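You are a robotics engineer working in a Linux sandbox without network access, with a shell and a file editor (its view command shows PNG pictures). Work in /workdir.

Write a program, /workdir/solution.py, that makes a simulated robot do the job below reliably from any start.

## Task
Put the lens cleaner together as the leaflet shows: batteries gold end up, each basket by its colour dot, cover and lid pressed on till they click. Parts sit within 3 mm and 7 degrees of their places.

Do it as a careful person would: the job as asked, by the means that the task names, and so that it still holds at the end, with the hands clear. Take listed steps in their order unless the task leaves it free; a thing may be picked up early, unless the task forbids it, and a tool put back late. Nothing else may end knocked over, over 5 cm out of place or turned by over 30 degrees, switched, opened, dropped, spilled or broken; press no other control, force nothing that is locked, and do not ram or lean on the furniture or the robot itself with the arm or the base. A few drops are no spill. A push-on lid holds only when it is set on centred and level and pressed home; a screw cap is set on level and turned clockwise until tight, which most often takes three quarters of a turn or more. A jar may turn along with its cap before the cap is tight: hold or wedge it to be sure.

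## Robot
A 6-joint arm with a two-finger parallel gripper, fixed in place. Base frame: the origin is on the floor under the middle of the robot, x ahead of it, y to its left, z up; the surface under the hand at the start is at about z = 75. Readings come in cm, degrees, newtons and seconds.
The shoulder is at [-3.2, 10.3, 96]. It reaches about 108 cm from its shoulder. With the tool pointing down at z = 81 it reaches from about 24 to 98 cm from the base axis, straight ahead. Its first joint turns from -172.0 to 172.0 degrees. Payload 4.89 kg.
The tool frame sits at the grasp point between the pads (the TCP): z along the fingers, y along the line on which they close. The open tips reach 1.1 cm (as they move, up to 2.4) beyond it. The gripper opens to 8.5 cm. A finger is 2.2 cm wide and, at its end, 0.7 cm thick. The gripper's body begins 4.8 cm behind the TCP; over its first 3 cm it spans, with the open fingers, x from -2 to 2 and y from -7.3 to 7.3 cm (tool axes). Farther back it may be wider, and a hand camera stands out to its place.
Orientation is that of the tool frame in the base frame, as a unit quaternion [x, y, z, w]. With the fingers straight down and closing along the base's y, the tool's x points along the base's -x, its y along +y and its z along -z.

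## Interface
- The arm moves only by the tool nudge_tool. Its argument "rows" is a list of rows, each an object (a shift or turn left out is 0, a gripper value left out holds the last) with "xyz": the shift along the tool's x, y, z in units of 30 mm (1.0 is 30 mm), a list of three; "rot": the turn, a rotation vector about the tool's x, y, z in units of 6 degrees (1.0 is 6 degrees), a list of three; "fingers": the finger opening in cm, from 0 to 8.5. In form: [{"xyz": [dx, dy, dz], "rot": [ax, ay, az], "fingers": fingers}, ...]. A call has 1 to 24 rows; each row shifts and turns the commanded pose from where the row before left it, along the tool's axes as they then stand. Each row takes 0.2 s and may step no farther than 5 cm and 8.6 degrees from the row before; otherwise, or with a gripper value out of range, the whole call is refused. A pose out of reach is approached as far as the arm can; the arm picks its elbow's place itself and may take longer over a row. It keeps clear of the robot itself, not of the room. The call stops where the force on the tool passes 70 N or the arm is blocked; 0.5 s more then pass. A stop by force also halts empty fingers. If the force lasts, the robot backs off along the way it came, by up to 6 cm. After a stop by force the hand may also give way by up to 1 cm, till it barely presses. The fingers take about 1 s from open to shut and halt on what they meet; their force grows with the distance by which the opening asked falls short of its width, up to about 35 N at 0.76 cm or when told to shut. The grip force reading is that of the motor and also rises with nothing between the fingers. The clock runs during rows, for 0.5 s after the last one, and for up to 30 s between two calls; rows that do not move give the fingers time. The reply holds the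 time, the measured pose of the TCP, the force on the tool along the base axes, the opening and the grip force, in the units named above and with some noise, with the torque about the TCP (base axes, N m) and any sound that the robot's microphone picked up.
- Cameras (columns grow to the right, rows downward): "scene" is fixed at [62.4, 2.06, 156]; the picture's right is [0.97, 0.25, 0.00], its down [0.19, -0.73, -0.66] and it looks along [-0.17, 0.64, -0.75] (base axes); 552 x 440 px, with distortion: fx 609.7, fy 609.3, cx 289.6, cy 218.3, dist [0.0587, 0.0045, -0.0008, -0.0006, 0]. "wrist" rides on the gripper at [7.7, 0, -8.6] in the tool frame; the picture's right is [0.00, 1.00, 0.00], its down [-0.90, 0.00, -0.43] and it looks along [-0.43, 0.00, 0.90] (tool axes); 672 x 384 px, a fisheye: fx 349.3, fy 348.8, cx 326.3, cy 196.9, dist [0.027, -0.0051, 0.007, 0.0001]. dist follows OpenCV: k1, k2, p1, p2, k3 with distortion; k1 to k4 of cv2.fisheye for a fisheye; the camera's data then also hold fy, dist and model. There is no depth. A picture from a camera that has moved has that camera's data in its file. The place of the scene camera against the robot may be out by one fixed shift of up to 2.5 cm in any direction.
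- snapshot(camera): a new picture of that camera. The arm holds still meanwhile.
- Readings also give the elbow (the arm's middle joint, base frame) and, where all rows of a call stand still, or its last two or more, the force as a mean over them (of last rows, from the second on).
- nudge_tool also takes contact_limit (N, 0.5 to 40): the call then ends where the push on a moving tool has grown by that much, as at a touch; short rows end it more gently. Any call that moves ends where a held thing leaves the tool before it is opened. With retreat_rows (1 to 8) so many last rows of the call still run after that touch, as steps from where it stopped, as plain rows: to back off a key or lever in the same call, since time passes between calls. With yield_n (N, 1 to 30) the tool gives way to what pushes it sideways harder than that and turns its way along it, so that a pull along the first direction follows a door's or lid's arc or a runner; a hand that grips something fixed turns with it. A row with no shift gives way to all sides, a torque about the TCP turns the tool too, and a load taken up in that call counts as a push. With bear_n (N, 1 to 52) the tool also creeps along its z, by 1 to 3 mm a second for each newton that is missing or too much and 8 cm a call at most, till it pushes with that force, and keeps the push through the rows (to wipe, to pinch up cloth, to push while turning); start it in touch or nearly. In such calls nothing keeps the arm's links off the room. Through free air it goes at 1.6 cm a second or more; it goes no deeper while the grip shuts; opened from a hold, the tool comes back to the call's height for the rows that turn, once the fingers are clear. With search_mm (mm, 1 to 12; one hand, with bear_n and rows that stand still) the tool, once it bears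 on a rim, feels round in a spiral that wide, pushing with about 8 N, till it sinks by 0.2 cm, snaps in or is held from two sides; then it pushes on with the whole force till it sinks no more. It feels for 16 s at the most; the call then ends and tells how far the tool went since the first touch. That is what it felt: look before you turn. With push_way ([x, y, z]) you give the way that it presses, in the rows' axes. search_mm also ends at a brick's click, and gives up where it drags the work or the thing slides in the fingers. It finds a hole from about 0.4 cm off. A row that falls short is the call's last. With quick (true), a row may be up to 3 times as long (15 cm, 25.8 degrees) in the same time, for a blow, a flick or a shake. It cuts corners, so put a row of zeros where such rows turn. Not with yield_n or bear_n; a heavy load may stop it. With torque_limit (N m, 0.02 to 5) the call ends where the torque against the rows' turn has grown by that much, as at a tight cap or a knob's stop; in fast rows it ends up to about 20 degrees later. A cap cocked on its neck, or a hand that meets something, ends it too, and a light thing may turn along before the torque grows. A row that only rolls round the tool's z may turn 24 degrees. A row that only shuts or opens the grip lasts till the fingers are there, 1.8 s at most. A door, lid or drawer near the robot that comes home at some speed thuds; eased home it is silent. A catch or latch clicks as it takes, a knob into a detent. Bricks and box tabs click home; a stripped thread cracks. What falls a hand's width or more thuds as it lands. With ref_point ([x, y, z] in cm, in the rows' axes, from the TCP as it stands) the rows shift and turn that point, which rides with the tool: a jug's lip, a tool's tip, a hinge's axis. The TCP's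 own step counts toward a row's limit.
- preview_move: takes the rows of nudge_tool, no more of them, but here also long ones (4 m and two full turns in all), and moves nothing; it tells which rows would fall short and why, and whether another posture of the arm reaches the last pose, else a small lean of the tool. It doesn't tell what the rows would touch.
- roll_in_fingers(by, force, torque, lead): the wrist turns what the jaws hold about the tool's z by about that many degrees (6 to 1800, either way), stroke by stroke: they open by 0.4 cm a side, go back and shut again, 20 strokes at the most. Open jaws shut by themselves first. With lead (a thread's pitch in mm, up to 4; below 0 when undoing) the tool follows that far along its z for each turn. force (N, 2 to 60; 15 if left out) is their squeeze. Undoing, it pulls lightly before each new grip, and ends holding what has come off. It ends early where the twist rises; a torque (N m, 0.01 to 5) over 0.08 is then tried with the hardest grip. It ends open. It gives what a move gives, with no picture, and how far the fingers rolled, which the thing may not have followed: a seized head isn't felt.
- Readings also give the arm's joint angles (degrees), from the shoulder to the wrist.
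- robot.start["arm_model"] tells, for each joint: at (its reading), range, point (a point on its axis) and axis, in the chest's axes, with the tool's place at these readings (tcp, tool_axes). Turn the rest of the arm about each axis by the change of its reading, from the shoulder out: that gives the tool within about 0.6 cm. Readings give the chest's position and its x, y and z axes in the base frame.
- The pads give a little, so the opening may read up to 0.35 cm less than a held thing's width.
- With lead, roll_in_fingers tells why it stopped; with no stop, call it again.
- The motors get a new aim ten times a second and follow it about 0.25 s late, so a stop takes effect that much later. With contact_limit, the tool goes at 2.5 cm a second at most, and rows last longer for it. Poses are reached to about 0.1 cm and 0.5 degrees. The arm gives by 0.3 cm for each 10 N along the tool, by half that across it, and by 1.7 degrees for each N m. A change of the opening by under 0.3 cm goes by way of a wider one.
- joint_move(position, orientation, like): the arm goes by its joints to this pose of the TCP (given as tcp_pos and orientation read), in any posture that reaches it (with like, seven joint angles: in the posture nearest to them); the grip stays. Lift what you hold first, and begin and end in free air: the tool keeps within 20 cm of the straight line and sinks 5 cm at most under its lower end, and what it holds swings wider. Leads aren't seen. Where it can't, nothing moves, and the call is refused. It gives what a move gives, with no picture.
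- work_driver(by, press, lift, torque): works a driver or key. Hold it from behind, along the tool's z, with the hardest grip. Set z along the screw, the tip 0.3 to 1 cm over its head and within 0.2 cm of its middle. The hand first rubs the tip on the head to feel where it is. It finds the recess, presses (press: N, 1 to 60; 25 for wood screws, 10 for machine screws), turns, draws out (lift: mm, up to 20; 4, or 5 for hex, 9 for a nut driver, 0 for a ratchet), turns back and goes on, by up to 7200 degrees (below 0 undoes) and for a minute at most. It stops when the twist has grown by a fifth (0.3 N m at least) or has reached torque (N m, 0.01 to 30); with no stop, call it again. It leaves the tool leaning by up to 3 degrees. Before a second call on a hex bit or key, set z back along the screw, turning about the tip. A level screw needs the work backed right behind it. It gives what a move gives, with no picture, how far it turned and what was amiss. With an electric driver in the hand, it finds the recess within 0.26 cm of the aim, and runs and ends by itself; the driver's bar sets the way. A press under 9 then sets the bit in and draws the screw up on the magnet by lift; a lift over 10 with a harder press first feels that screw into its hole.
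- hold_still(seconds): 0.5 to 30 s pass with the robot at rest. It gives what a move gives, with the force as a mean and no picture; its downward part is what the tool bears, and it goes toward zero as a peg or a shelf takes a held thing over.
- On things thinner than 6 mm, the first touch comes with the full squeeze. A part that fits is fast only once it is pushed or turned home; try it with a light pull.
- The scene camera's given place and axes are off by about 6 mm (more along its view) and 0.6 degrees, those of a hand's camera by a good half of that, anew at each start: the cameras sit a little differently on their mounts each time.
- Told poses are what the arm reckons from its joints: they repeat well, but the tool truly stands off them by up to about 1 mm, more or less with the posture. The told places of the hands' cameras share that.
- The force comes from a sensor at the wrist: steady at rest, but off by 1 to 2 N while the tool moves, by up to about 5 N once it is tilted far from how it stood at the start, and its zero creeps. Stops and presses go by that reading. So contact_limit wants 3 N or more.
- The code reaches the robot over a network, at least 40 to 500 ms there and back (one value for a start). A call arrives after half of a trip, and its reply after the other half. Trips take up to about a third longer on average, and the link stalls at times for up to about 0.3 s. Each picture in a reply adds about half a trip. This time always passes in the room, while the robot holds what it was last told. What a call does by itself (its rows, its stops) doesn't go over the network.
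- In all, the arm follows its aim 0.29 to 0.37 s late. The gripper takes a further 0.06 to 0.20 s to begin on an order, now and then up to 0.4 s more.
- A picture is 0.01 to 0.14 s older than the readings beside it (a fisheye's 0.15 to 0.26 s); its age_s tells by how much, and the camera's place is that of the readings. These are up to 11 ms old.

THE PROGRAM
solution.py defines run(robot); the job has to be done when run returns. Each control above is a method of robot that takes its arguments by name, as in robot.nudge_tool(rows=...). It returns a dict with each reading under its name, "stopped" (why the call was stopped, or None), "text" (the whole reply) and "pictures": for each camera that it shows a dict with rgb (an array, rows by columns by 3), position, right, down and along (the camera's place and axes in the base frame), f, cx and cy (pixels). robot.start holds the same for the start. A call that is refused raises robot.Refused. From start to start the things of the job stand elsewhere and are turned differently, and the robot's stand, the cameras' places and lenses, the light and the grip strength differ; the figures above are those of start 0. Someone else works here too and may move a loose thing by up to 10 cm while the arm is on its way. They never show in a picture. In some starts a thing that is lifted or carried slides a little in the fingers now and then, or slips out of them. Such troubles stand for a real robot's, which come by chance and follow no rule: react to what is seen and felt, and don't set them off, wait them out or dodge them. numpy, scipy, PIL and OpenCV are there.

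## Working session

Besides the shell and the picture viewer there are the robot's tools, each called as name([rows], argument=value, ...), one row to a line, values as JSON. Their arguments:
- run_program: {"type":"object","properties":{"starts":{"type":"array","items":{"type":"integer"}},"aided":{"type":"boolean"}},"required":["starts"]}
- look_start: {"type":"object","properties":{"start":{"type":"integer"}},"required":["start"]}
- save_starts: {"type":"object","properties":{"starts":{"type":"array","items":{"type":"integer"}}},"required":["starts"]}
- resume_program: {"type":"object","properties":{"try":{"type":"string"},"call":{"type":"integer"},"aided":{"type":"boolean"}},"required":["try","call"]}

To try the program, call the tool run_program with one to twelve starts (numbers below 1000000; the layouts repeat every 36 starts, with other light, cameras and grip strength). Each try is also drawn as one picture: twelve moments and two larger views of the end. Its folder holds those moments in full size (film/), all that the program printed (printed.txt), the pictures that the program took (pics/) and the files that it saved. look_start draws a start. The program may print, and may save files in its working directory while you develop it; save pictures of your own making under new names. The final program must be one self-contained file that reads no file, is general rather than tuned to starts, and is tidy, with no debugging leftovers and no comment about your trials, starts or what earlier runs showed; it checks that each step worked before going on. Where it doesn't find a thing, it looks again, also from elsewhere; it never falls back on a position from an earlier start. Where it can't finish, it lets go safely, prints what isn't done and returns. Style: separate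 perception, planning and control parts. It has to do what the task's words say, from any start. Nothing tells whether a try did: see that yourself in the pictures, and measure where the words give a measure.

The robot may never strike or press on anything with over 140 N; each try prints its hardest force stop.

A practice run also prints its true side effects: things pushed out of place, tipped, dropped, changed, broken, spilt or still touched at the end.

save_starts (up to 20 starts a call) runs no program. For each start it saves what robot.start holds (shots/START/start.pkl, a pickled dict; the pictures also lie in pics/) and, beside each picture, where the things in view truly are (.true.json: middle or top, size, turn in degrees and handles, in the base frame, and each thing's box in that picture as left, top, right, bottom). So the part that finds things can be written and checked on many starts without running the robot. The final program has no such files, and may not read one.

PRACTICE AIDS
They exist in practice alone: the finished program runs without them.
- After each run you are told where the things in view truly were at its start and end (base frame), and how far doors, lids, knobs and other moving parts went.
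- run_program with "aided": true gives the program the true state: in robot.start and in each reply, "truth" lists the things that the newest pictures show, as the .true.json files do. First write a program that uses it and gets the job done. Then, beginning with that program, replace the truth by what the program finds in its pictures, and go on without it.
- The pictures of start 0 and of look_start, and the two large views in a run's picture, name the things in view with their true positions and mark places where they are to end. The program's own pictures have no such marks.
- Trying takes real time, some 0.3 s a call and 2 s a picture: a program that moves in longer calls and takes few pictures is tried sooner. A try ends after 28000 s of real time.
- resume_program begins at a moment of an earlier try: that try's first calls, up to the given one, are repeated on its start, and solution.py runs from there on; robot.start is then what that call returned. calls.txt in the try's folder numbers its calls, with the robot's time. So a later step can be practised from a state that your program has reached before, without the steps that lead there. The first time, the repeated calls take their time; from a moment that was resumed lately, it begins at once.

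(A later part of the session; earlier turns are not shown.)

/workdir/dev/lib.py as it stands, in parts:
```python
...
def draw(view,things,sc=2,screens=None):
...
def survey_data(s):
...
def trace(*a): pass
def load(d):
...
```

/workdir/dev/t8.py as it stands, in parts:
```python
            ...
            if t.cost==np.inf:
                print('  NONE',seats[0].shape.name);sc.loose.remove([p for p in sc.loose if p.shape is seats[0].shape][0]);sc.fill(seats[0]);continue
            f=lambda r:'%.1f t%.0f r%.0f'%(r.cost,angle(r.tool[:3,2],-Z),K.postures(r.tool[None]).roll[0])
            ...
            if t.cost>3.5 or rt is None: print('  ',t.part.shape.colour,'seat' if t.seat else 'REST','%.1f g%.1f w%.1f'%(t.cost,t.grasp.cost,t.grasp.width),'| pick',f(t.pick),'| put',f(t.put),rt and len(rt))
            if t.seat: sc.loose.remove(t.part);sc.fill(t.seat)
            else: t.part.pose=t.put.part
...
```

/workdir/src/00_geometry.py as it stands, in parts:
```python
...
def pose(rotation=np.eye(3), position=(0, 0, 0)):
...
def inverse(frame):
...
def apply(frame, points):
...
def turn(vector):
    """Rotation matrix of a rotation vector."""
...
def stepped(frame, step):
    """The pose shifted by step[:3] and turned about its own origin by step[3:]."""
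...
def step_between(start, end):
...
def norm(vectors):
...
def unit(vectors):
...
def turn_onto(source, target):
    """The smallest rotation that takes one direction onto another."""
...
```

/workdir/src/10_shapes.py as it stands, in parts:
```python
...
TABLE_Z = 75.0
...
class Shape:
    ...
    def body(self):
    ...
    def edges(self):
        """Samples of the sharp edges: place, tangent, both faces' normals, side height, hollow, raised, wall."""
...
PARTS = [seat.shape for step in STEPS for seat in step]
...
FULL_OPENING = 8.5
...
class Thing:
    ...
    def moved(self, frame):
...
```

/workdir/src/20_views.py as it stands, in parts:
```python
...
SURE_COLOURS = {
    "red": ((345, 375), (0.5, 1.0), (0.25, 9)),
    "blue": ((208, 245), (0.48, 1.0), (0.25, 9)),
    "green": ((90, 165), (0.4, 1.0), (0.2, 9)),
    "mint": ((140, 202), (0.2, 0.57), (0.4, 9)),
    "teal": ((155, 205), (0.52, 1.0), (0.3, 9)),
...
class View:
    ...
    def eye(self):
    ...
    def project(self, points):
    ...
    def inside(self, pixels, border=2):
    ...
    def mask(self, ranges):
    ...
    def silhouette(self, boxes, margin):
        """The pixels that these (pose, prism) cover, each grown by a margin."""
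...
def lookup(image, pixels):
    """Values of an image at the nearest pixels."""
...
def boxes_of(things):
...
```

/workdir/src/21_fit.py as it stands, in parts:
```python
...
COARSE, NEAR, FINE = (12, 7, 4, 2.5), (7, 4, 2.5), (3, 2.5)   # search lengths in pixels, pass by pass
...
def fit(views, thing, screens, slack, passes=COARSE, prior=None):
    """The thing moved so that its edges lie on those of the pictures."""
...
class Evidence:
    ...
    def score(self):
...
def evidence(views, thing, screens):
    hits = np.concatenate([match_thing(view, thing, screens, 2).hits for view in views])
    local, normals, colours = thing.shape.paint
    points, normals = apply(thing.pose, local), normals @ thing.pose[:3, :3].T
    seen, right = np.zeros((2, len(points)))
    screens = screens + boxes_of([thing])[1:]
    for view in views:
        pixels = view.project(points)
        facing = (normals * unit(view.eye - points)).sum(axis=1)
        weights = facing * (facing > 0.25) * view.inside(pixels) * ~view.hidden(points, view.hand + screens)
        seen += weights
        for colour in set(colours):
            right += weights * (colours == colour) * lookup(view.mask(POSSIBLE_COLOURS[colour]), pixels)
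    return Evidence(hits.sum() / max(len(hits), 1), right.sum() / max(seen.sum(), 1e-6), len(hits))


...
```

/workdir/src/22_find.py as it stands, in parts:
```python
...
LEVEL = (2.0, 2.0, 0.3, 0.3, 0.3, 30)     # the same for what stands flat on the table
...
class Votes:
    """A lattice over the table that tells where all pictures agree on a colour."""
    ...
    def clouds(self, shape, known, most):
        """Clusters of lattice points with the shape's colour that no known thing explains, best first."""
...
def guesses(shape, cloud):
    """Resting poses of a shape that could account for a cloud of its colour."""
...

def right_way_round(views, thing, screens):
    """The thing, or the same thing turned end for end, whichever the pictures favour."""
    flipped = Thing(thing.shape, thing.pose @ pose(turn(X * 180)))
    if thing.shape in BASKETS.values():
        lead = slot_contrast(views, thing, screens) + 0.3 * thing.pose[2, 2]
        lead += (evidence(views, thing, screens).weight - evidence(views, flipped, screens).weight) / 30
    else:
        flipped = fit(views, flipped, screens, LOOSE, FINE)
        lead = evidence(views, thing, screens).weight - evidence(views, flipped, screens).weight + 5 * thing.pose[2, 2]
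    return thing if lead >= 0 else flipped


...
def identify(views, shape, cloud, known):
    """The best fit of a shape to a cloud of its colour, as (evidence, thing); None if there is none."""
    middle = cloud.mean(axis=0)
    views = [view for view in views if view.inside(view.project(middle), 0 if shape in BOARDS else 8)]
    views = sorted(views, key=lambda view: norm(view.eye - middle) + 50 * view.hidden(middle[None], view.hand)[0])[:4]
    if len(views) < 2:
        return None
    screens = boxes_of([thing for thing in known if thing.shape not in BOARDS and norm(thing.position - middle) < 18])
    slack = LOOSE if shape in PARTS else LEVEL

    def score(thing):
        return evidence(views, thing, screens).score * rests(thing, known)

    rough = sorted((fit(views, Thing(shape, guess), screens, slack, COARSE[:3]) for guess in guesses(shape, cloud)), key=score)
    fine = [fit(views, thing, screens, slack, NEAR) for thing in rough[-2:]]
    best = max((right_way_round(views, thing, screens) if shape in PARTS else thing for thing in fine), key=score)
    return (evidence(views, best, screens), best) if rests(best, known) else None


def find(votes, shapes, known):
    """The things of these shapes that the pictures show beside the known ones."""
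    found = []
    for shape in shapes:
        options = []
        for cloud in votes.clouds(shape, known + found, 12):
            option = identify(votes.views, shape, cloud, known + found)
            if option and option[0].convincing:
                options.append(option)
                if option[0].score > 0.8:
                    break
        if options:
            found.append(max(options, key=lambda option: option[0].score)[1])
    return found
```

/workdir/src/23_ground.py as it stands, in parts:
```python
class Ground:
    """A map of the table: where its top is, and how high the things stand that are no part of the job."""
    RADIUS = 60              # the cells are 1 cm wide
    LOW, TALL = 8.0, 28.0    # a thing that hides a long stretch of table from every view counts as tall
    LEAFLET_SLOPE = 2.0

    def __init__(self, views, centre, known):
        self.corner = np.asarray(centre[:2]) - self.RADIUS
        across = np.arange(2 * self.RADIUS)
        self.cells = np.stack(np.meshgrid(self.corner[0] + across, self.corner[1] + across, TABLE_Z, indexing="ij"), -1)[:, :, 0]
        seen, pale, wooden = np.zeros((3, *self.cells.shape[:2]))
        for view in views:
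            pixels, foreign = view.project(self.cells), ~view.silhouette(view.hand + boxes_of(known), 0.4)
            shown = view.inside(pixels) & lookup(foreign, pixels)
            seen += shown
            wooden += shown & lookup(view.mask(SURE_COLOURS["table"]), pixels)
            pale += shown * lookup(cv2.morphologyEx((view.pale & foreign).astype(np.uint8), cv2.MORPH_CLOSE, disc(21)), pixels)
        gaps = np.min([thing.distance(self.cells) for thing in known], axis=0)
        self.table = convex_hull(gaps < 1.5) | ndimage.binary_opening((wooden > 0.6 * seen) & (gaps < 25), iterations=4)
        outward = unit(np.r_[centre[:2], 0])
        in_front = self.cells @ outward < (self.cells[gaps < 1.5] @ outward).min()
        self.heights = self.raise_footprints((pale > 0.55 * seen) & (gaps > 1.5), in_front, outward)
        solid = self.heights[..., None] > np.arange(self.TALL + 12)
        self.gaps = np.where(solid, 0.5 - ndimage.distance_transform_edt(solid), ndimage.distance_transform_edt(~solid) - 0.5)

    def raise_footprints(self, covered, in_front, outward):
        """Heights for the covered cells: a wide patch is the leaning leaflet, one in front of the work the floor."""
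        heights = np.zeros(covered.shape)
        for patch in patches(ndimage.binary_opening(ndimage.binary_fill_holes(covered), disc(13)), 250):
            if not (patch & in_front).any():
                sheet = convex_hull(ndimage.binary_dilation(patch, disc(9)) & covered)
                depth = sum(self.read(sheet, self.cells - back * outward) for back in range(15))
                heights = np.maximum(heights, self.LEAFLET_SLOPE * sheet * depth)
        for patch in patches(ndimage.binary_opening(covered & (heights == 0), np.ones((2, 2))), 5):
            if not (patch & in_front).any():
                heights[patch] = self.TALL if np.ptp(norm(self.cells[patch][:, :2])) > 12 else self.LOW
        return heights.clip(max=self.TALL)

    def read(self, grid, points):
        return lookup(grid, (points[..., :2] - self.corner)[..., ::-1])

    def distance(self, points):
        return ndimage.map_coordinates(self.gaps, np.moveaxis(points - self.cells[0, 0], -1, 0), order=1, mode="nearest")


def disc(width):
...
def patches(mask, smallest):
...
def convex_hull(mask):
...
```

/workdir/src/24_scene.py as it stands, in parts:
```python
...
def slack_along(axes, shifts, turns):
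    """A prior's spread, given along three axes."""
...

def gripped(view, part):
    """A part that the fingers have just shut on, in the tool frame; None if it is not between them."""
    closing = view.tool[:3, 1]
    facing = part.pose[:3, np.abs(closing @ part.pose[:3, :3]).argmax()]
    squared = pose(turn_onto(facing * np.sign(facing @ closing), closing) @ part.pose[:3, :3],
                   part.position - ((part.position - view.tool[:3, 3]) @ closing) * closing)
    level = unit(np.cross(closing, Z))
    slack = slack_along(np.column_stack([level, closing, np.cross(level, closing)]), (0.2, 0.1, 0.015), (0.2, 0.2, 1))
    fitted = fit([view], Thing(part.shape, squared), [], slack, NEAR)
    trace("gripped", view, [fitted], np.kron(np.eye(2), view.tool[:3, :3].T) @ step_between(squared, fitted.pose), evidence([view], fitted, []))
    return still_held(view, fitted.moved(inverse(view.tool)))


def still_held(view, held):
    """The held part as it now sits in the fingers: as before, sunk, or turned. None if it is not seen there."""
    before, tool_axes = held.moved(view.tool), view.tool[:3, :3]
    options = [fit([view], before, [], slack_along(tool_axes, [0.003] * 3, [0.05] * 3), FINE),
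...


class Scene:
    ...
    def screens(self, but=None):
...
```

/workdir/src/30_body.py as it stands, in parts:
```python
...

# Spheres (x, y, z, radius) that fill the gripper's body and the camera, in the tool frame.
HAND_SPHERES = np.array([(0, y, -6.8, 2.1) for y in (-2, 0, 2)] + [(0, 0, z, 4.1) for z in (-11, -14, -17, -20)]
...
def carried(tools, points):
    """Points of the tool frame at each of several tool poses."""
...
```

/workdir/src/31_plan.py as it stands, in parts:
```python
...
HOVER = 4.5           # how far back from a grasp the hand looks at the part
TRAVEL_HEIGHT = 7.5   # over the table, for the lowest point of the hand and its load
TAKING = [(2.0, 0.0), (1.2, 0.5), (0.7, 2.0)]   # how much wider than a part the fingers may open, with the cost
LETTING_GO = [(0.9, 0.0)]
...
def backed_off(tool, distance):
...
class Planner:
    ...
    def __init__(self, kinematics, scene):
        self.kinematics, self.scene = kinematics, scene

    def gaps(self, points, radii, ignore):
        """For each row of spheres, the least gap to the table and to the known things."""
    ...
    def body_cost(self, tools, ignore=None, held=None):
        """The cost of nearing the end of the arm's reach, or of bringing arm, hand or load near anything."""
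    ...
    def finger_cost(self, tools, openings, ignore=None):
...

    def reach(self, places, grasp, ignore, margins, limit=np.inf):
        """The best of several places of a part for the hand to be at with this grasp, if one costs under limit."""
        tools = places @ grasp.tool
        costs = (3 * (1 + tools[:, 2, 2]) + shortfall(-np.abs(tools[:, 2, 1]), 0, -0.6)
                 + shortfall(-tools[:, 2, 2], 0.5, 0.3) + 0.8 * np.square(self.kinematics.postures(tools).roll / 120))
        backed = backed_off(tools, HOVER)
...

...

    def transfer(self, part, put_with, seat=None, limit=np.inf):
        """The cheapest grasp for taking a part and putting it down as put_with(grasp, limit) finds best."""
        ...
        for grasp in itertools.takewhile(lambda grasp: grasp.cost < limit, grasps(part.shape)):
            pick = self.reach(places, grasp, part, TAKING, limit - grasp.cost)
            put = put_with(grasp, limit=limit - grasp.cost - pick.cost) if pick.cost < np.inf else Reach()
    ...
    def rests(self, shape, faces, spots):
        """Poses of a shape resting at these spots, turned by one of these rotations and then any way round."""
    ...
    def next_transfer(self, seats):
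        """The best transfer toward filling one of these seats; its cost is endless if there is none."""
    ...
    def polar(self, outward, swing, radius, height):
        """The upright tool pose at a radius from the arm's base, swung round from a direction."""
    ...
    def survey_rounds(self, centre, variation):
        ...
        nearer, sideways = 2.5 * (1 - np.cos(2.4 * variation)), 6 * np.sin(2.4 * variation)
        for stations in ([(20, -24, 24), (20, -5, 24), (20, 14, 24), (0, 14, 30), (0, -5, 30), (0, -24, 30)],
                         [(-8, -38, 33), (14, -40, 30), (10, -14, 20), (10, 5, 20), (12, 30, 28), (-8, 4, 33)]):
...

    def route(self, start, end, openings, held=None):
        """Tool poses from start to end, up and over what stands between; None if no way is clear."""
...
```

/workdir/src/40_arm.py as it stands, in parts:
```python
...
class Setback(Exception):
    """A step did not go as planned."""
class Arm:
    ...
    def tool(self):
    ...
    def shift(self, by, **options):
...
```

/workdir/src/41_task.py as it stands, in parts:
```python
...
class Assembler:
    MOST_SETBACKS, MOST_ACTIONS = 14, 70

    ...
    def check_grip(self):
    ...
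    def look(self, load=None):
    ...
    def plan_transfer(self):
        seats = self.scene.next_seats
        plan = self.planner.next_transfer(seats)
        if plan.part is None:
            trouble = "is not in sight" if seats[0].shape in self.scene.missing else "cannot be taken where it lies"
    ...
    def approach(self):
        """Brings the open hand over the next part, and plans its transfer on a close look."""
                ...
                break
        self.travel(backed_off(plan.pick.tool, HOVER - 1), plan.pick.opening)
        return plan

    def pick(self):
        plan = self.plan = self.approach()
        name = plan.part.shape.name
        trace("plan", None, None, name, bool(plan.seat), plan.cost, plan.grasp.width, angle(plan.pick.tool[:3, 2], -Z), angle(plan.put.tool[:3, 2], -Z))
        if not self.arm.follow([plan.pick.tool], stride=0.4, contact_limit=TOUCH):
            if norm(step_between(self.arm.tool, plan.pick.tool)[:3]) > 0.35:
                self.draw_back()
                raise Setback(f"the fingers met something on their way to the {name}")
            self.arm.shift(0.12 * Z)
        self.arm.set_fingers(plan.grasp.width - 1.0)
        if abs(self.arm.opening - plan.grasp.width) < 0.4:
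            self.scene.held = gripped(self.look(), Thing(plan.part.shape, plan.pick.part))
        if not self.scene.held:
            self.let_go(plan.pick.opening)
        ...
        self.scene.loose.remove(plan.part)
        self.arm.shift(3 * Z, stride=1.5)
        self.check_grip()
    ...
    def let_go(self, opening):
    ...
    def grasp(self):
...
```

run_program(starts=[0,1,6,14], aided=true)

```text
start 0: the program ran to its end; ended at 280 s after 133 calls; force stops 0; side effects: none; picture: runs/008_start0/film.png
truly, at the start (base frame, cm): lens cleaner housing middle [49.9, 49.3, 77.0], turned 32.0 degrees; green battery middle [55.6, 66.6, 77.5], turned -50.0 degrees; green battery middle [70.9, 58.5, 77.5], turned -150.0 degrees; rinsing tank middle [33.5, 66.0, 77.0], turned 81.0 degrees; red lens basket middle [39.9, 64.0, 77.2], turned -11.0 degrees; blue lens basket middle [45.5, 66.2, 77.2], turned -42.0 degrees; battery cover middle [75.5, 47.3, 77.2], turned 115.0 degrees; tank lid middle [50.1, 75.4, 76.5], turned -73.0 degrees; first lens cleaner parts board middle [42.9, 68.5, 75.4], turned -42.0 degrees; second lens cleaner parts board middle [64.9, 44.7, 75.9], turned -43.0 degrees
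truly, at the end (base frame, cm): lens cleaner housing middle [49.9, 49.3, 77.0], turned 33.0 degrees; rinsing tank middle [48.1, 48.1, 78.2], turned 33.0 degrees; battery cover middle [53.1, 51.3, 79.4], turned -148.0 degrees; tank lid middle [48.1, 48.1, 79.7], turned -148.0 degrees; second lens cleaner parts board middle [64.9, 44.7, 75.9], turned -43.0 degrees; first lens cleaner parts board middle [42.9, 68.5, 75.4], turned -42.0 degrees; pump head middle [85.0, 43.4, 99.8], slid to -0.0 (shut 0.0, open 1.3); screw pump middle [85.2, 43.3, 86.5], turned -38.0 degrees; lens solution bottle middle [85.2, 43.3, 85.6], turned -38.0 degrees; lens cleaner leaflet middle [63.8, 84.9, 88.3], turned -49.0 degrees; funnel middle [40.3, 86.9, 78.1], turned -5.0 degrees; blue flip lid middle [87.2, 65.4, 83.7], turned to -0.0 degrees (shut 0.0, open 150.0); bottle cap middle [87.2, 65.4, 82.4], turned -35.0 degrees
truly, parts that move: pink flip lid turns from 0 (shut) to 150 (open) degrees: -0 at the start, -0 to -0 on the way, -0 at the end; blue flip lid turns from 0 (shut) to 150 (open) degrees: -0 at the start, -0 to -0 on the way, -0 at the end; pump head slides from 0 (shut) to 13 (open) mm: -0 at the start, -0 to -0 on the way, -0 at the end; blue flip lid turns from 0 (shut) to 150 (open) degrees: -0 at the start, -0 to -0 on the way, -0 at the end; blue flip lid turns from 0 (shut) to 150 (open) degrees: -0 at the start, -0 to -0 on the way, -0 at the end; top desk drawer slides from 0 (shut) to 390 (open) mm: 0 at the start, 0 to 0 on the way, 0 at the end
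The lens cleaner is put together.

start 1: the program ran to its end; ended at 374 s after 181 calls; force stops 0; side effects: none; picture: runs/008_start1/film.png
truly, at the start (base frame, cm): lens cleaner housing middle [75.1, 56.6, 77.0], turned -16.0 degrees; green battery middle [93.0, 53.7, 77.5], turned -86.0 degrees; green battery middle [74.4, 30.9, 77.5], turned 20.0 degrees; rinsing tank middle [55.9, 56.4, 77.0], turned 95.0 degrees; red lens basket middle [51.3, 65.3, 77.2], turned 84.0 degrees; blue lens basket middle [59.8, 67.3, 77.2], turned -132.0 degrees; battery cover middle [83.4, 45.9, 77.4], turned -11.0 degrees; tank lid middle [68.9, 68.4, 76.6], turned -74.0 degrees
truly, at the end (base frame, cm): lens cleaner housing middle [75.1, 56.6, 77.0], turned -16.0 degrees; rinsing tank middle [73.1, 57.2, 78.2], turned -16.0 degrees; battery cover middle [78.8, 55.5, 79.4], turned -17.0 degrees; tank lid middle [73.1, 57.2, 79.7], turned 164.0 degrees; first lens cleaner parts board middle [60.2, 65.1, 75.4], turned -46.0 degrees; lens cleaner leaflet middle [80.6, 80.2, 88.3], turned -45.0 degrees; second lens cleaner parts board middle [82.6, 42.6, 75.9], turned -45.0 degrees; funnel middle [58.0, 83.4, 78.1], turned -5.0 degrees; pump head middle [102.7, 39.9, 99.8], slid to -0.0 (shut 0.0, open 1.3); screw pump middle [102.8, 39.7, 86.5], turned -38.0 degrees; lens solution bottle middle [102.8, 39.7, 85.6], turned -38.0 degrees; blue-capped travel bottle middle [109.9, 58.1, 79.0], turned -70.0 degrees
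truly, parts that move: pump head slides from 0 (shut) to 13 (open) mm: -0 at the start, -0 to -0 on the way, -0 at the end; blue flip lid turns from 0 (shut) to 150 (open) degrees: -0 at the start, -0 to -0 on the way, -0 at the end; blue flip lid turns from 0 (shut) to 150 (open) degrees: -0 at the start, -0 to -0 on the way, -0 at the end; blue flip lid turns from 0 (shut) to 150 (open) degrees: -0 at the start, -0 to -0 on the way, -0 at the end; middle desk drawer slides from 0 (shut) to 390 (open) mm: 0 at the start, 0 to 0 on the way, 0 at the end; pink flip lid turns from 0 (shut) to 150 (open) degrees: -0 at the start, -0 to -0 on the way, -0 at the end
Setback: the rinsing tank slipped out of the fingers.
Setback: the housing is not in sight.
The lens cleaner is put together.

start 6: the program ran to its end; ended at 648 s after 297 calls; force stops 1, the hardest at 78 N; side effects: solution bottle tipped; solution bottle was pushed out of place; pump head was pressed out of turn; picture: runs/008_start6/film.png
truly, at the start (base frame, cm): lens cleaner housing middle [59.3, -11.3, 77.0], turned -64.0 degrees; green battery middle [58.6, -41.5, 75.7], turned 46.0 degrees; green battery middle [65.3, -44.4, 77.5], turned 14.0 degrees; rinsing tank middle [45.1, -15.6, 76.2], turned 14.0 degrees; red lens basket middle [77.1, -1.8, 77.2], turned -90.0 degrees; blue lens basket middle [70.5, -1.9, 77.2], turned -40.0 degrees; battery cover middle [68.8, -21.3, 76.6], turned -62.0 degrees; tank lid middle [84.8, -10.8, 76.6], turned 151.0 degrees; pump head middle [50.5, -49.6, 99.8], slid to -0.0 (shut 0.0, open 1.3); screw pump middle [50.3, -49.8, 86.5], turned -128.0 degrees; lens solution bottle middle [50.3, -49.8, 85.6], turned -128.0 degrees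; second lens cleaner parts board middle [52.4, -30.2, 75.9], turned -135.0 degrees; blue flip lid middle [68.7, -56.8, 83.7], turned to -0.0 degrees (shut 0.0, open 150.0); bottle cap middle [68.7, -56.8, 82.4], turned -160.0 degrees; blue flip lid middle [72.4, -51.8, 83.7], turned to -0.0 degrees (shut 0.0, open 150.0); bottle cap middle [72.5, -51.9, 82.4], turned -125.0 degrees
truly, at the end (base frame, cm): lens cleaner housing middle [59.3, -11.3, 77.0], turned -64.0 degrees; green battery middle [58.6, -41.5, 75.7], turned 46.0 degrees; green battery middle [65.3, -44.4, 77.5], turned 14.0 degrees; rinsing tank middle [45.1, -15.6, 76.2], turned 14.0 degrees; red lens basket middle [77.1, -1.8, 77.2], turned -90.0 degrees; blue lens basket middle [70.5, -1.9, 77.2], turned -40.0 degrees; battery cover middle [68.8, -21.3, 76.6], turned -62.0 degrees; tank lid middle [84.8, -10.8, 76.6], turned 151.0 degrees; blue flip lid middle [72.4, -51.8, 83.7], turned to -0.0 degrees (shut 0.0, open 150.0); bottle cap middle [72.5, -51.9, 82.4], turned -125.0 degrees; blue flip lid middle [68.7, -56.8, 83.7], turned to -0.0 degrees (shut 0.0, open 150.0); bottle cap middle [68.7, -56.8, 82.4], turned -160.0 degrees; blue-capped travel bottle middle [72.5, -51.9, 79.0], turned -125.0 degrees; blue-capped travel bottle middle [68.7, -56.8, 79.0], turned -160.0 degrees; lens solution bottle middle [47.9, -37.3, 77.8], turned -175.0 degrees; second lens cleaner parts board middle [52.4, -30.1, 75.9], turned -135.0 degrees
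truly, parts that move: pump head slides from 0 (shut) to 13 (open) mm: -0 at the start, -0 to 9.2 on the way, -0 at the end; blue flip lid turns from 0 (shut) to 150 (open) degrees: -0 at the start, -0 to -0 on the way, -0 at the end; blue flip lid turns from 0 (shut) to 150 (open) degrees: -0 at the start, -0 to -0 on the way, -0 at the end; blue flip lid turns from 0 (shut) to 150 (open) degrees: -0 at the start, -0 to -0 on the way, -0 at the end
Setback: the arm was stopped on its way.
Setback: the battery is not where it was.
Setback: the battery is not where it was.
Setback: the battery is not where it was.
Setback: the battery is not where it was.
Setback: the battery is not where it was.
Setback: the battery is not where it was.
Setback: the battery is not where it was.
Setback: the battery is not where it was.
Setback: the battery is not where it was.
Setback: the battery is not where it was.
Setback: the battery is not where it was.
Setback: the battery is not where it was.
Setback: the battery is not where it was.
Setback: the battery is not where it was.
Not done: battery, battery, battery cover, rinsing tank, red basket, blue basket, tank lid.

start 14: the program ran to its end; ended at 939 s after 415 calls; force stops 0; side effects: none; picture: runs/008_start14/film.png
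truly, at the start (base frame, cm): lens cleaner housing middle [65.7, 54.2, 77.0], turned 25.0 degrees; green battery middle [69.6, 46.4, 77.5], turned -83.0 degrees; green battery middle [51.8, 51.9, 77.5], turned -23.0 degrees; rinsing tank middle [78.9, 60.0, 76.2], turned -141.0 degrees; red lens basket middle [47.6, 68.9, 77.2], turned 148.0 degrees; blue lens basket middle [58.8, 57.1, 76.2], turned 46.0 degrees; battery cover middle [82.7, 45.9, 77.4], turned -61.0 degrees; tank lid middle [58.0, 76.1, 76.6], turned 138.0 degrees
truly, at the end (base frame, cm): lens cleaner housing middle [66.2, 54.5, 77.0], turned 21.0 degrees; rinsing tank middle [64.2, 53.8, 78.2], turned -159.0 degrees; red lens basket middle [62.8, 53.2, 78.8], turned 134.0 degrees; blue lens basket middle [58.8, 57.7, 76.3], turned 47.0 degrees; battery cover middle [69.8, 55.9, 79.4], turned 21.0 degrees; tank lid middle [58.0, 76.1, 76.6], turned 138.0 degrees; first lens cleaner parts board middle [57.4, 69.1, 75.4], turned -47.0 degrees; second lens cleaner parts board middle [76.1, 39.1, 75.9], turned -63.0 degrees; lens cleaner leaflet middle [81.4, 82.5, 88.3], turned -45.0 degrees; funnel middle [54.5, 86.9, 78.1], turned -5.0 degrees; pump head middle [99.1, 43.4, 99.8], slid to -0.0 (shut 0.0, open 1.3); screw pump middle [99.3, 43.3, 86.5], turned -38.0 degrees; lens solution bottle middle [99.3, 43.3, 85.6], turned -38.0 degrees; blue flip lid middle [101.4, 65.4, 83.7], turned to -0.0 degrees (shut 0.0, open 150.0)
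truly, parts that move: pump head slides from 0 (shut) to 13 (open) mm: -0 at the start, -0 to -0 on the way, -0 at the end; blue flip lid turns from 0 (shut) to 150 (open) degrees: -0 at the start, -0 to -0 on the way, -0 at the end; blue flip lid turns from 0 (shut) to 150 (open) degrees: -0 at the start, -0 to -0 on the way, -0 at the end; blue flip lid turns from 0 (shut) to 150 (open) degrees: -0 at the start, -0 to -0 on the way, -0 at the end; pink flip lid turns from 0 (shut) to 150 (open) degrees: -0 at the start, -0 to -0 on the way, -0 at the end
Setback: the fingers did not get a proper hold of the blue basket.
Setback: the fingers did not get a proper hold of the blue basket.
Setback: the fingers did not get a proper hold of the blue basket.
Setback: the fingers did not get a proper hold of the blue basket.
Setback: the fingers did not get a proper hold of the blue basket.
Setback: the fingers did not get a proper hold of the blue basket.
Setback: the fingers did not get a proper hold of the blue basket.
Setback: the fingers did not get a proper hold of the blue basket.
Setback: the fingers did not get a proper hold of the blue basket.
Setback: the fingers did not get a proper hold of the blue basket.
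Setback: the fingers did not get a proper hold of the blue basket.
Setback: the fingers did not get a proper hold of the blue basket.
Setback: the fingers did not get a proper hold of the blue basket.
Setback: the fingers did not get a proper hold of the blue basket.
Setback: the fingers did not get a proper hold of the blue basket.
Not done: blue basket, tank lid.
```

```bash
cd /workdir; sed -i 's/sc.fill(t.seat)/sc.set_filled(sc.filled+[t.seat])/; s/sc.fill(seats\[0\])/sc.set_filled(sc.filled+seats[:1])/' dev/t8.py; python dev/log.py 008_start6 0 36 -n | cut -c1-200 | grep -v '^[0-9] '; python dev/log.py 008_start14 | grep -m1 -B8 SETB | cut -c1-200;  python dev/log.py 008_start1 | grep  -B3 -A3 SETB | cut -c1-200
```

```text
11  n 7 t18 [51.89 -48.96 104.95] F [0.2, -0.25, 0.05] w 8.51   
13 survey housing [] 2 [66.17 -29.81]
14  n 9 t30 [62.45 -45.97 96.02] F [3.9, 0.6, 10.3] w 7.39   row 6: the force on the tool passed its limit at 78 N (the readings are from after the stop) {'stops so far': '1, the hardest at 78 N'}
15 SETBACK  the arm was stopped on its way
16  n 3 t31 [62.54 -45.93 96.28] F [3.53, 0.37, 9.69] w 7.45   {'stops so far': '1, the hardest at 78 N'}
17  n 10 t34 [36.92 -29.52 98.62] F [-0.31, 0.05, -0.05] w 8.51   {'heard': 'thud', 'stops so far': '1, the hardest at 78 N'}
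19  n 6 t36 [44.11 -19.44 99.05] F [0.26, 0.26, -0.08] w 8.51   {'stops so far': '1, the hardest at 78 N'}
21  n 6 t39 [47.98 -8.13 99.06] F [0.41, -0.13, 0.02] w 8.51   {'stops so far': '1, the hardest at 78 N'}
23  n 8 t42 [67.68 -11.92 105.07] F [0.5, -0.09, 0.36] w 8.51   {'stops so far': '1, the hardest at 78 N'}
25  n 7 t45 [61.87 -28.65 105.03] F [0.16, -0.2, -0.06] w 8.51   {'stops so far': '1, the hardest at 78 N'}
27  n 7 t47 [51.78 -43.18 104.99] F [0.13, -0.03, -0.11] w 8.51   {'stops so far': '1, the hardest at 78 N'}
29 survey housing [] 1 [66.17 -29.81]
30  n 20 t68 [65.39 -48.14 84.45] F [1.53, 1.1, 0.18] w 3.4   {'stops so far': '1, the hardest at 78 N'}
31 confirm battery [0.03 0.05 -0.01 0.0 0.0 -0.4] (0.07, 0.5, 0.0, 33)
32 SETBACK  the battery is not where it was
33  n 4 t70 [65.42 -48.15 89.01] F [1.23, 1.66, -0.03] w 3.4   {'stops so far': '1, the hardest at 78 N'}
34  n 20 t76 [33.67 -35.38 99.12] F [0.68, -0.55, -0.29] w 8.51   {'stops so far': '1, the hardest at 78 N'}
36  n 11 t79 [42.42 -26.24 98.99] F [0.93, -0.21, 0.1] w 8.51   {'stops so far': '1, the hardest at 78 N'}
112 confirm housing [-0.00 -0.02 0.02 -0.0 -0.0 -0.1] (0.81, 0.84, 1.0, 125)
115 lowered  [0.03 0.01 0.89 -0.0 -0.2 0.2] 0.90
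118 confirm housing [0.00 0.01 -0.03 0.1 -0.0 0.0] (0.79, 0.8, 0.89, 193)
119 seated red basket [-0.00 -0.00 0.00 0.5 -0.4 0.0] (0.76, 0.81, 1.0, 61)
122 confirm blue basket [-0.05 0.05 0.01 0.0 0.0 -2.5] (0.73, 0.83, 1.0, 28)
124 plan  blue basket False 13.66 2.48 28.74 65.00
127 gripped blue basket [-0.04 0.06 0.00 0.1 0.0 0.2] (0.08, 0.34, 0.1, 72)
128 held0 blue basket [-0.00 0.00 -0.00 0.0 0.0 0.0] [0.08 0.08 0.09]
131 SETBACK  the fingers did not get a proper hold of the blue basket
85 gripped rinsing tank [-0.08 -0.01 0.02 0.0 -0.2 -0.5] (0.67, 0.69, 0.96, 125)
86 held0 rinsing tank [0.00 -0.00 0.00 0.0 -0.0 -0.0] [0.67 0.68 0.69]
88  n 27 t182 [58.80 56.23 86.27] F [0.5, 0.1, 0.1] w 2.59   row 7: the held thing left the tool 
89 SETBACK  the rinsing tank slipped out of the fingers
103 survey wide board ['rinsing tank', 'red basket', 'blue basket', 'tank lid'] 1 [62.59 66.73]
116 survey wide board ['rinsing tank', 'red basket', 'blue basket', 'tank lid'] 1 [62.59 66.73]
117 SETBACK  the housing is not in sight
131 survey housing [] 2 [62.59 66.73]
133 confirm rinsing tank [-0.02 -0.03 -0.03 0.1 0.0 -0.2] (0.78, 0.81, 1.0, 139)
135 plan  rinsing tank True 0.93 3.60 0.06 0.00
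```

View /workdir/runs/008_start6/film.png

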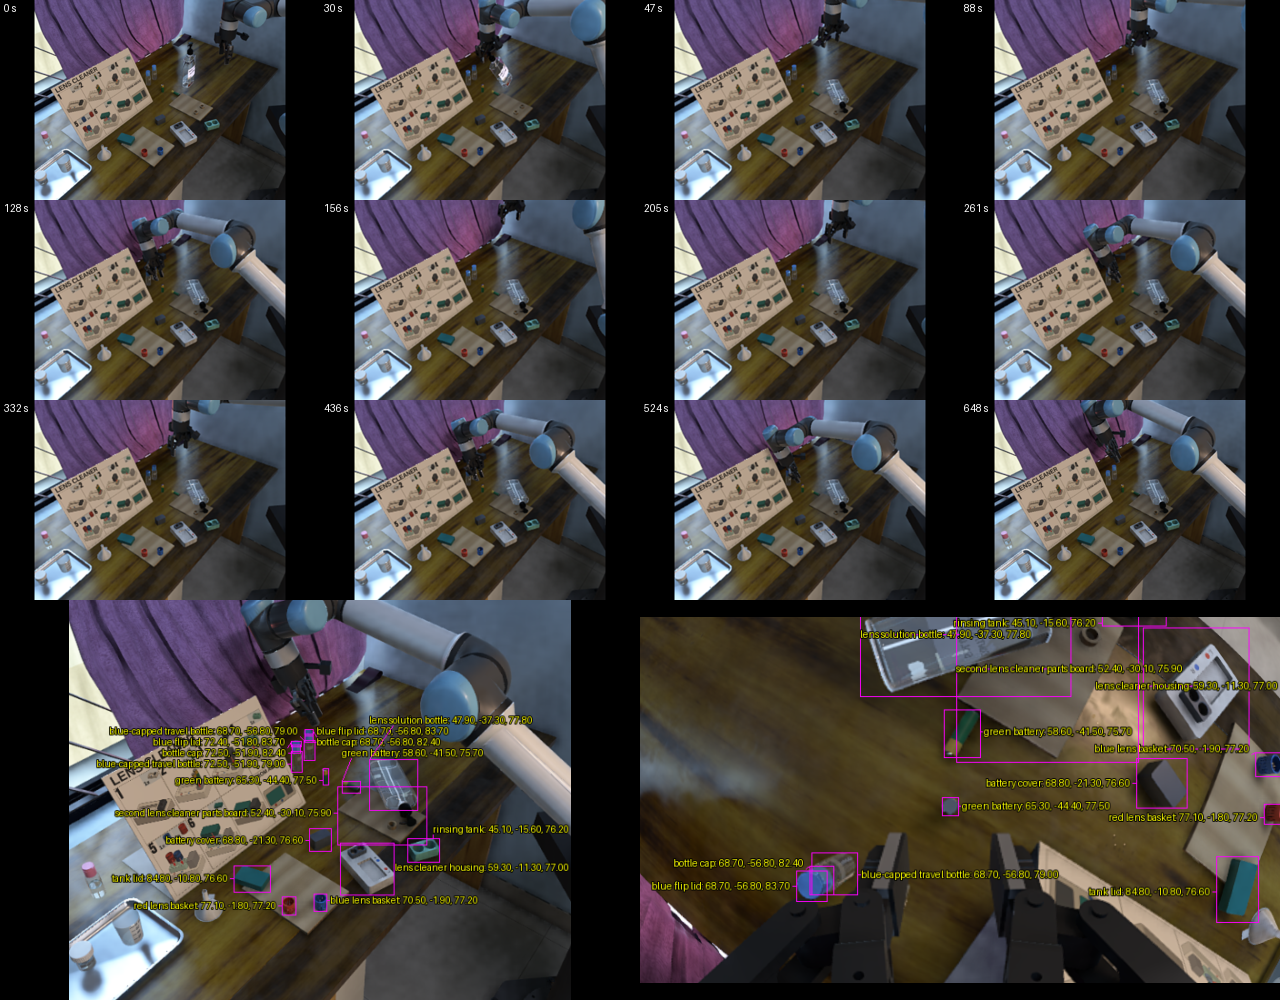

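```bash
cd /workdir; cat >> dev/lib.py <<'E'
def surveys(d):
    LOG,view,things=load(d);V=[];out=[]
    for i,l in enumerate(LOG):
        if l[0]=='look': V.append(l[1][0])
        elif l[0]=='survey':
            W=[view((k,l[1][1])) for k in V]
            for w in W: w.mount=W[0].mount
            yield i,W,things(l[2]),l[3][2]
        elif l[0]!='nudge': V=[]
def ground_im(G,T,k=3):
    im=cv2.applyColorMap((G.heights*9).clip(0,255).astype(np.uint8),cv2.COLORMAP_JET);im[G.heights==0]=0;im[(G.heights==0)&G.table]=(60,60,60)
    im=cv2.resize(im,None,fx=k,fy=k,interpolation=0)
    for u in T:
        if 'yaw' not in u: continue
        P=pose(turn(Z*u['yaw']),u['centre']);q=apply(P,np.array([[1,1,0],[1,-1,0],[-1,-1,0],[-1,1,0]])*u['size']/2)
        cv2.polylines(im,[((q[:,:2]-G.corner+.5)[:,::-1]*k).astype(np.int32)],True,(255,255,255))
    return im
E
cat > dev/t7.py <<'E'
from lib import *
i,V,F,c=next(surveys('008_start6'))
g=cv2.resize(ground_im(Ground(V,c,F),sum([v.truth for v in V],[])),(384,384))
h=lambda v,t=[]:cv2.resize(draw(v,t),None,fx=.5,fy=.5,interpolation=cv2.INTER_AREA)
LOG,view,things=load('008_start6');a=draw(view(LOG[31][1]),things(LOG[31][2]))[200:584,480:864]
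LOG,view,things=load('008_start14');b=[h(view(LOG[k][1]),things(LOG[k][2]))[:,144:528] for k in (122,127)]
S=list(surveys('008_start1'))
cv2.imwrite('dev/a.png',np.vstack([np.hstack([g,h(V[5]),a]),np.hstack([b[0],h(S[1][1][4]),b[1]])]))
i,V,F,c=S[1];sh=S[3][2][0].shape;vo=Votes(V,c,50)
print(evidence(V,fit(V,S[3][2][0],[],LEVEL),[]))
for cl in vo.clouds(sh,[],12):
    o=identify(V,sh,cl,[]);print(cl.mean(0).round(),len(cl),o and round(o[0].score,2))
E
python dev/t7.py
```

```text
Evidence(edges=np.float64(0.8505249047660203), colour=np.float64(0.9857994531869821), samples=1263)
[73. 57. 78.] 1574 0.51
[ 37. 104.  78.] 1955 0.28
[50. 93. 78.] 3338 0.27
[ 55. 100.  78.] 1524 0.38
[100.  42.  78.] 990 None
[15. 72. 78.] 386 0.19
[ 49. 105.  77.] 447 0.35
[58. 82. 77.] 192 0.26
[14. 80. 78.] 99 0.2
[38. 97. 80.] 46 0.13
[80. 52. 77.] 23 0.23
[109.  40.  76.] 21 0.41
```

View /workdir/dev/a.png

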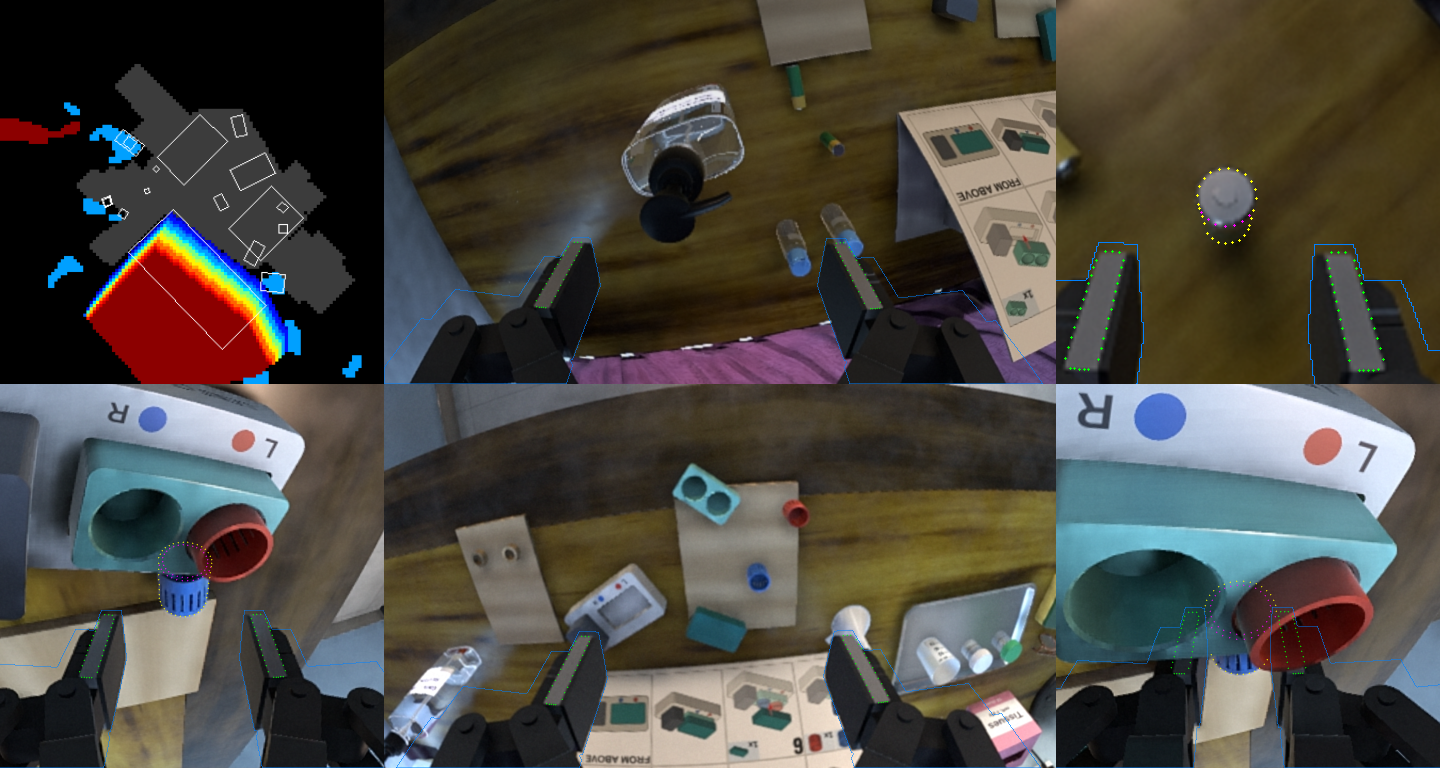

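```bash
cd /workdir; python - <<'E'
p='src/23_ground.py';s=open(p).read()
a=s.index("    RADIUS = 60");b=s.index("    def read(")
s=s[:a]+'''    RADIUS = 60   # the cells are 1 cm wide
    LOW, TALL = 9.0, 27.0
    LEAFLET_SLOPE = 2.0

    def __init__(self, views, centre, known):
        self.corner = np.asarray(centre[:2]) - self.RADIUS
        across = np.arange(2 * self.RADIUS)
        self.cells = np.stack(np.meshgrid(self.corner[0] + across, self.corner[1] + across, TABLE_Z, indexing="ij"), -1)[:, :, 0]
        foreign = {view: ~view.silhouette(view.hand + boxes_of(known), 0.4) for view in views}
        pale = {view: cv2.morphologyEx((view.pale & foreign[view]).astype(np.uint8), cv2.MORPH_CLOSE, disc(21)) for view in views}
        wooden = {view: view.mask(SURE_COLOURS["table"]) for view in views}
        gaps = np.min([thing.distance(self.cells) for thing in known], axis=0)
        self.table = convex_hull(gaps < 1.5) | ndimage.binary_opening((self.share(wooden, foreign) > 0.6) & (gaps < 25), disc(9))

        outward = unit(np.r_[centre[:2], 0])
        covered = (self.share(pale, foreign) > 0.55) & (gaps > 1.5)
        for patch in patches(covered, 1):   # what reaches in front of the work is the floor
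            covered[patch] = (self.cells[patch] @ outward).min() > (self.cells[gaps < 1.5] @ outward).min()
        self.heights = self.leaflet_heights(covered, outward)
        pale_above = self.share(pale, foreign, range(11, 20, 2), self.heights > 0)
        for patch in patches(ndimage.binary_opening(covered & (self.heights == 0), np.ones((2, 2))), 5):
            tall = np.ptp(self.cells[patch], axis=0).max() > 11 or np.sum(pale_above[patch] > 0.6) > 3
            self.heights[patch] = self.TALL if tall else self.LOW
        solid = self.heights[..., None] > np.arange(self.TALL + 12)
        self.gaps = np.where(solid, 0.5 - ndimage.distance_transform_edt(solid), ndimage.distance_transform_edt(~solid) - 0.5)

    def share(self, masks, usable, heights=(0,), backdrop=None):
        """For each cell, the share of its sightings at these heights that the masks mark; none count against a backdrop."""
        seen, marked = np.zeros((2, *self.cells.shape[:2]))
        for view, height in itertools.product(masks, heights):
            points = self.cells + height * Z
            pixels = view.project(points)
            shown = view.inside(pixels) & lookup(usable[view], pixels)
            if backdrop is not None:
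                shown &= ~self.read(backdrop, points + (points - view.eye) * height / (view.eye[2] - TABLE_Z - height))
            seen += shown
            marked += shown * lookup(masks[view], pixels)
        return marked / seen.clip(len(heights))

    def leaflet_heights(self, covered, outward):
        """A ramp over each wide covered patch, rising away from the robot."""
        heights = np.zeros(covered.shape)
        for patch in patches(ndimage.binary_opening(ndimage.binary_fill_holes(covered), disc(13)), 350):
            sheet = convex_hull(ndimage.binary_dilation(patch, disc(9)) & covered)
            depth = sum(self.read(sheet, self.cells - back * outward) for back in range(15))
            heights = np.maximum(heights, self.LEAFLET_SLOPE * sheet * depth)
        return heights.clip(max=self.TALL)

'''+s[b:]
open(p,'w').write(s)

p='src/21_fit.py';s=open(p).read()
s=s.replace("right.sum() / max(seen.sum(), 1e-6)","(right.sum() + 1.2) / (seen.sum() + 1.5)")
open(p,'w').write(s)

p='src/22_find.py';s=open(p).read()
a=s.index("    rough = sorted(");b=s.index("def find(")
s=s[:a]+'''    def best_of(starts):
        rough = sorted((fit(views, Thing(shape, start), screens, slack, COARSE[:3]) for start in starts), key=score)
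        fine = [fit(views, thing, screens, slack, NEAR) for thing in rough[-2:]]
        return max((right_way_round(views, thing, screens) if shape in PARTS else thing for thing in fine), key=score)

    best = best_of(guesses(shape, cloud))
    if 0.35 < score(best) < 0.72:
        best = max(best, best_of(variations(best)), key=score)
    return (evidence(views, best, screens), best) if rests(best, known) else None


'''+s[b:]
s=s.replace('''def right_way_round(''','''def variations(thing):
    """Poses a little to each side of a fit that may have caught only some of the edges."""
    steps = list(np.diag([*np.minimum(0.35 * thing.shape.body.half, 1.6), 20, 20, 15]))
    steps = steps if thing.shape in PARTS else steps[:2] + steps[5:]
    return [thing.pose @ stepped(np.eye(4), sign * step) for step in steps for sign in (-1, 1)]


def right_way_round(''')
open(p,'w').write(s)

p='src/24_scene.py';s=open(p).read()
a=s.index("def gripped");b=s.index("def still_held")
s=s[:a]+'''def gripped(view, part, screens):
    """A part that the fingers have just shut on, in the tool frame."""
    closing = view.tool[:3, 1]
    facing = part.pose[:3, np.abs(closing @ part.pose[:3, :3]).argmax()]
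    squared = Thing(part.shape, pose(turn_onto(facing * np.sign(facing @ closing), closing) @ part.pose[:3, :3],
                                     part.position - ((part.position - view.tool[:3, 3]) @ closing) * closing))
    level = unit(np.cross(closing, Z))
    slack = slack_along(np.column_stack([level, closing, np.cross(level, closing)]), (0.2, 0.1, 0.015), (0.2, 0.2, 1))
    fitted = fit([view], squared, screens, slack, NEAR)
    trace("gripped", view, [fitted], np.kron(np.eye(2), view.tool[:3, :3].T) @ step_between(squared.pose, fitted.pose), evidence([view], fitted, screens))
    return (fitted if evidence([view], fitted, screens).score > 0.5 else squared).moved(inverse(view.tool))


'''+s[b:]
open(p,'w').write(s)

p='src/41_task.py';s=open(p).read()
a=s.index("        if abs(self.arm.opening - plan.grasp.width) < 0.4:");b=s.index("        self.arm.shift(3 * Z")
s=s[:a]+'''        if abs(self.arm.opening - plan.grasp.width) > 0.4:
            self.let_go(plan.pick.opening)
            raise Setback(f"the fingers did not get a proper hold of the {name}")
        self.scene.loose.remove(plan.part)
        self.scene.held = gripped(self.look(), Thing(plan.part.shape, plan.pick.part), self.scene.screens())
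'''+s[b:]
s=s.replace('''    def pick(self):
        plan = self.plan = self.approach()
        name''','''    def pick(self):
        try:
            self.approach()
            self.grip()
        except Setback:
            self.planner.failed += [self.plan.pick.tool] if self.plan.part else []
            raise
        self.arm.shift(3 * Z, stride=1.5)
        self.check_grip()

    def grip(self):
        plan = self.plan
        name''')
s=s.replace('''self.scene.screens())
        self.arm.shift(3 * Z, stride=1.5)
        self.check_grip()
''','''self.scene.screens())
''')
s=s.replace("        plan = self.planner.next_transfer(seats)\n","        plan = self.plan = self.planner.next_transfer(seats)\n")
s=s.replace("HOVER - 1), plan.pick.opening)\n        return plan\n","HOVER - 1), plan.pick.opening)\n")
s=s.replace("MOST_SETBACKS, MOST_ACTIONS = 14, 70","MOST_SETBACKS, MOST_ACTIONS = 6, 70")
open(p,'w').write(s)

p='src/31_plan.py';s=open(p).read()
s=s.replace('''        self.kinematics, self.scene = kinematics, scene
''','''        self.kinematics, self.scene = kinematics, scene
        self.failed = []   # tool poses at which taking a part went wrong
''')
s=s.replace("def reach(self, places, grasp, ignore, margins, limit=np.inf):","def reach(self, places, grasp, ignore, margins, limit=np.inf, extra=0.0):")
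s=s.replace("        costs = (3 * (1 + tools[:, 2, 2])","        costs = (extra + 3 * (1 + tools[:, 2, 2])")
s=s.replace("TAKING, limit - grasp.cost)","TAKING, limit - grasp.cost, self.doubt(part, places @ grasp.tool))")
s=s.replace('''    def transfer(self''','''    def doubt(self, part, tools):
        """The cost of grasps like those that went wrong, and of seeing a round part only end on."""
        sight = unit(carried(backed_off(tools, HOVER), CAMERA[None])[:, 0] - part.position)
        costs = 3.0 * part.shape.is_round * (np.abs(sight @ part.pose[:3, 2]) > 0.98)
        for failed in self.failed:
            similar = (tools[:, :3, :3] * failed[:3, :3]).sum(axis=(1, 2)) > 2.85
            costs += 3.0 * (similar & (norm(tools[:, :3, 3] - failed[:3, 3]) < 2))
        return costs

    def transfer(self''')
a=s.index("        for stations in (");b=s.index("    def route(")
s=s[:a]+'''        for stations in ([(20, -24), (20, -5), (20, 14), (0, 14), (0, -5), (0, -24)],
                         [(-8, -38), (14, -40), (10, -16, 20), (10, 4, 20), (12, 30), (-8, 4)]):
            yield [self.station(unit(middle), np.degrees((aside + sideways) / norm(middle)),
                                np.clip(norm(middle) - inward, 40, 82) - nearer, *height) for inward, aside, *height in stations]

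    def station(self, outward, swing, radius, height=SAFE_HEIGHT):
        """A pose to look from: at this place, or higher and nearer if the hand has no room there."""
        if self.scene.ground is None:
            return self.polar(outward, swing, radius, SAFE_HEIGHT)
        tools = np.array([self.polar(outward, swing, radius - back, height + back) for back in range(0, 18, 2)])
        costs = self.body_cost(tools, held=self.scene.held) + self.finger_cost(tools, (FULL_OPENING,))
        return tools[np.argmin(costs + np.arange(len(tools)))]

'''+s[b:]
s=s.replace("TAKING = [","SAFE_HEIGHT = 30.0    # over the table, for the tool where the heights of things are not known\nTAKING = [")
open(p,'w').write(s)
p='src/30_body.py';s=open(p).read()
s=s.replace("# Spheres (x, y, z, radius) that fill","CAMERA = np.array([7.7, 0, -8.6])\n# Spheres (x, y, z, radius) that fill")
open(p,'w').write(s)
E
cat > dev/t7.py <<'E'
from lib import *
ims=[]
for d in ('008_start6','008_start0','008_start1','008_start14'):
    i,V,F,c=next(surveys(d));ims.append(ground_im(Ground(V,c,F),sum([v.truth for v in V],[]),2))
for s in (1,20,29,6,14,35,4,7,10,13,23):
    V,F,c,T=survey_data(s);ims.append(ground_im(Ground(V,c,F),T,2))
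cv2.imwrite('dev/a.png',np.vstack([np.hstack(ims[i:i+5]) for i in (0,5,10)]))
S=list(surveys('008_start1'));i,V,F,c=S[1];print(find(Votes(V,c,50),[S[3][2][0].shape],[])[0].position)
LOG,view,things=load('008_start14');last=None
for i,l in enumerate(LOG):
    if l[0] in('confirm','gripped') and i>110:
        t=[(u['centre'],u['yaw']) for u in view(l[1]).truth if 'housing' in u['name']]
        if t and t!=last: print(i,l[0],t);last=t
E
python dev/t7.py; python dev/log.py 008_start14 123 132 -n
```

```text
[75.087 56.536 74.839]
112 confirm [([65.7, 54.2, 77.0], 25.0)]
179 gripped [([65.9, 54.3, 77.0], 24.0)]
200 confirm [([65.9, 54.3, 77.0], 25.0)]
226 confirm [([65.9, 54.3, 77.0], 24.0)]
364 gripped [([66.0, 54.4, 77.0], 24.0)]
389 gripped [([66.0, 54.4, 77.0], 23.0)]
416 gripped [([66.1, 54.4, 77.0], 22.0)]
438 confirm [([66.1, 54.5, 77.0], 22.0)]
443 gripped [([66.2, 54.5, 77.0], 22.0)]
470 gripped [([66.2, 54.5, 77.0], 21.0)]
123  n 3 t196 [61.50 56.35 81.44] F [-0.28, 1.35, 0.39] w 4.48   
124 plan  blue basket False 13.66 2.48 28.74 65.00
125  n 11 t199 [59.88 56.80 78.38] F [-0.46, 1.31, 0.56] w 4.48 {'contact_limit': 6.0}  
126  n 3 t201 [59.88 56.81 78.38] F [-0.06, 0.84, 0.87] w 2.48   
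127 gripped blue basket [-0.04 0.06 0.00 0.1 0.0 0.2] (0.08, 0.34, 0.1, 72)
128 held0 blue basket [-0.00 0.00 -0.00 0.0 0.0 0.0] [0.08 0.08 0.09]
129  n 3 t203 [59.88 56.81 78.38] F [0.06, 0.88, 0.7] w 4.44   
130  n 6 t205 [61.98 56.15 82.28] F [-0.06, 0.76, 0.9] w 4.44   
131 SETBACK  the fingers did not get a proper hold of the blue basket
132  n 5 t206 [61.94 56.17 89.01] F [-0.74, 0.73, 1.15] w 4.44   
```

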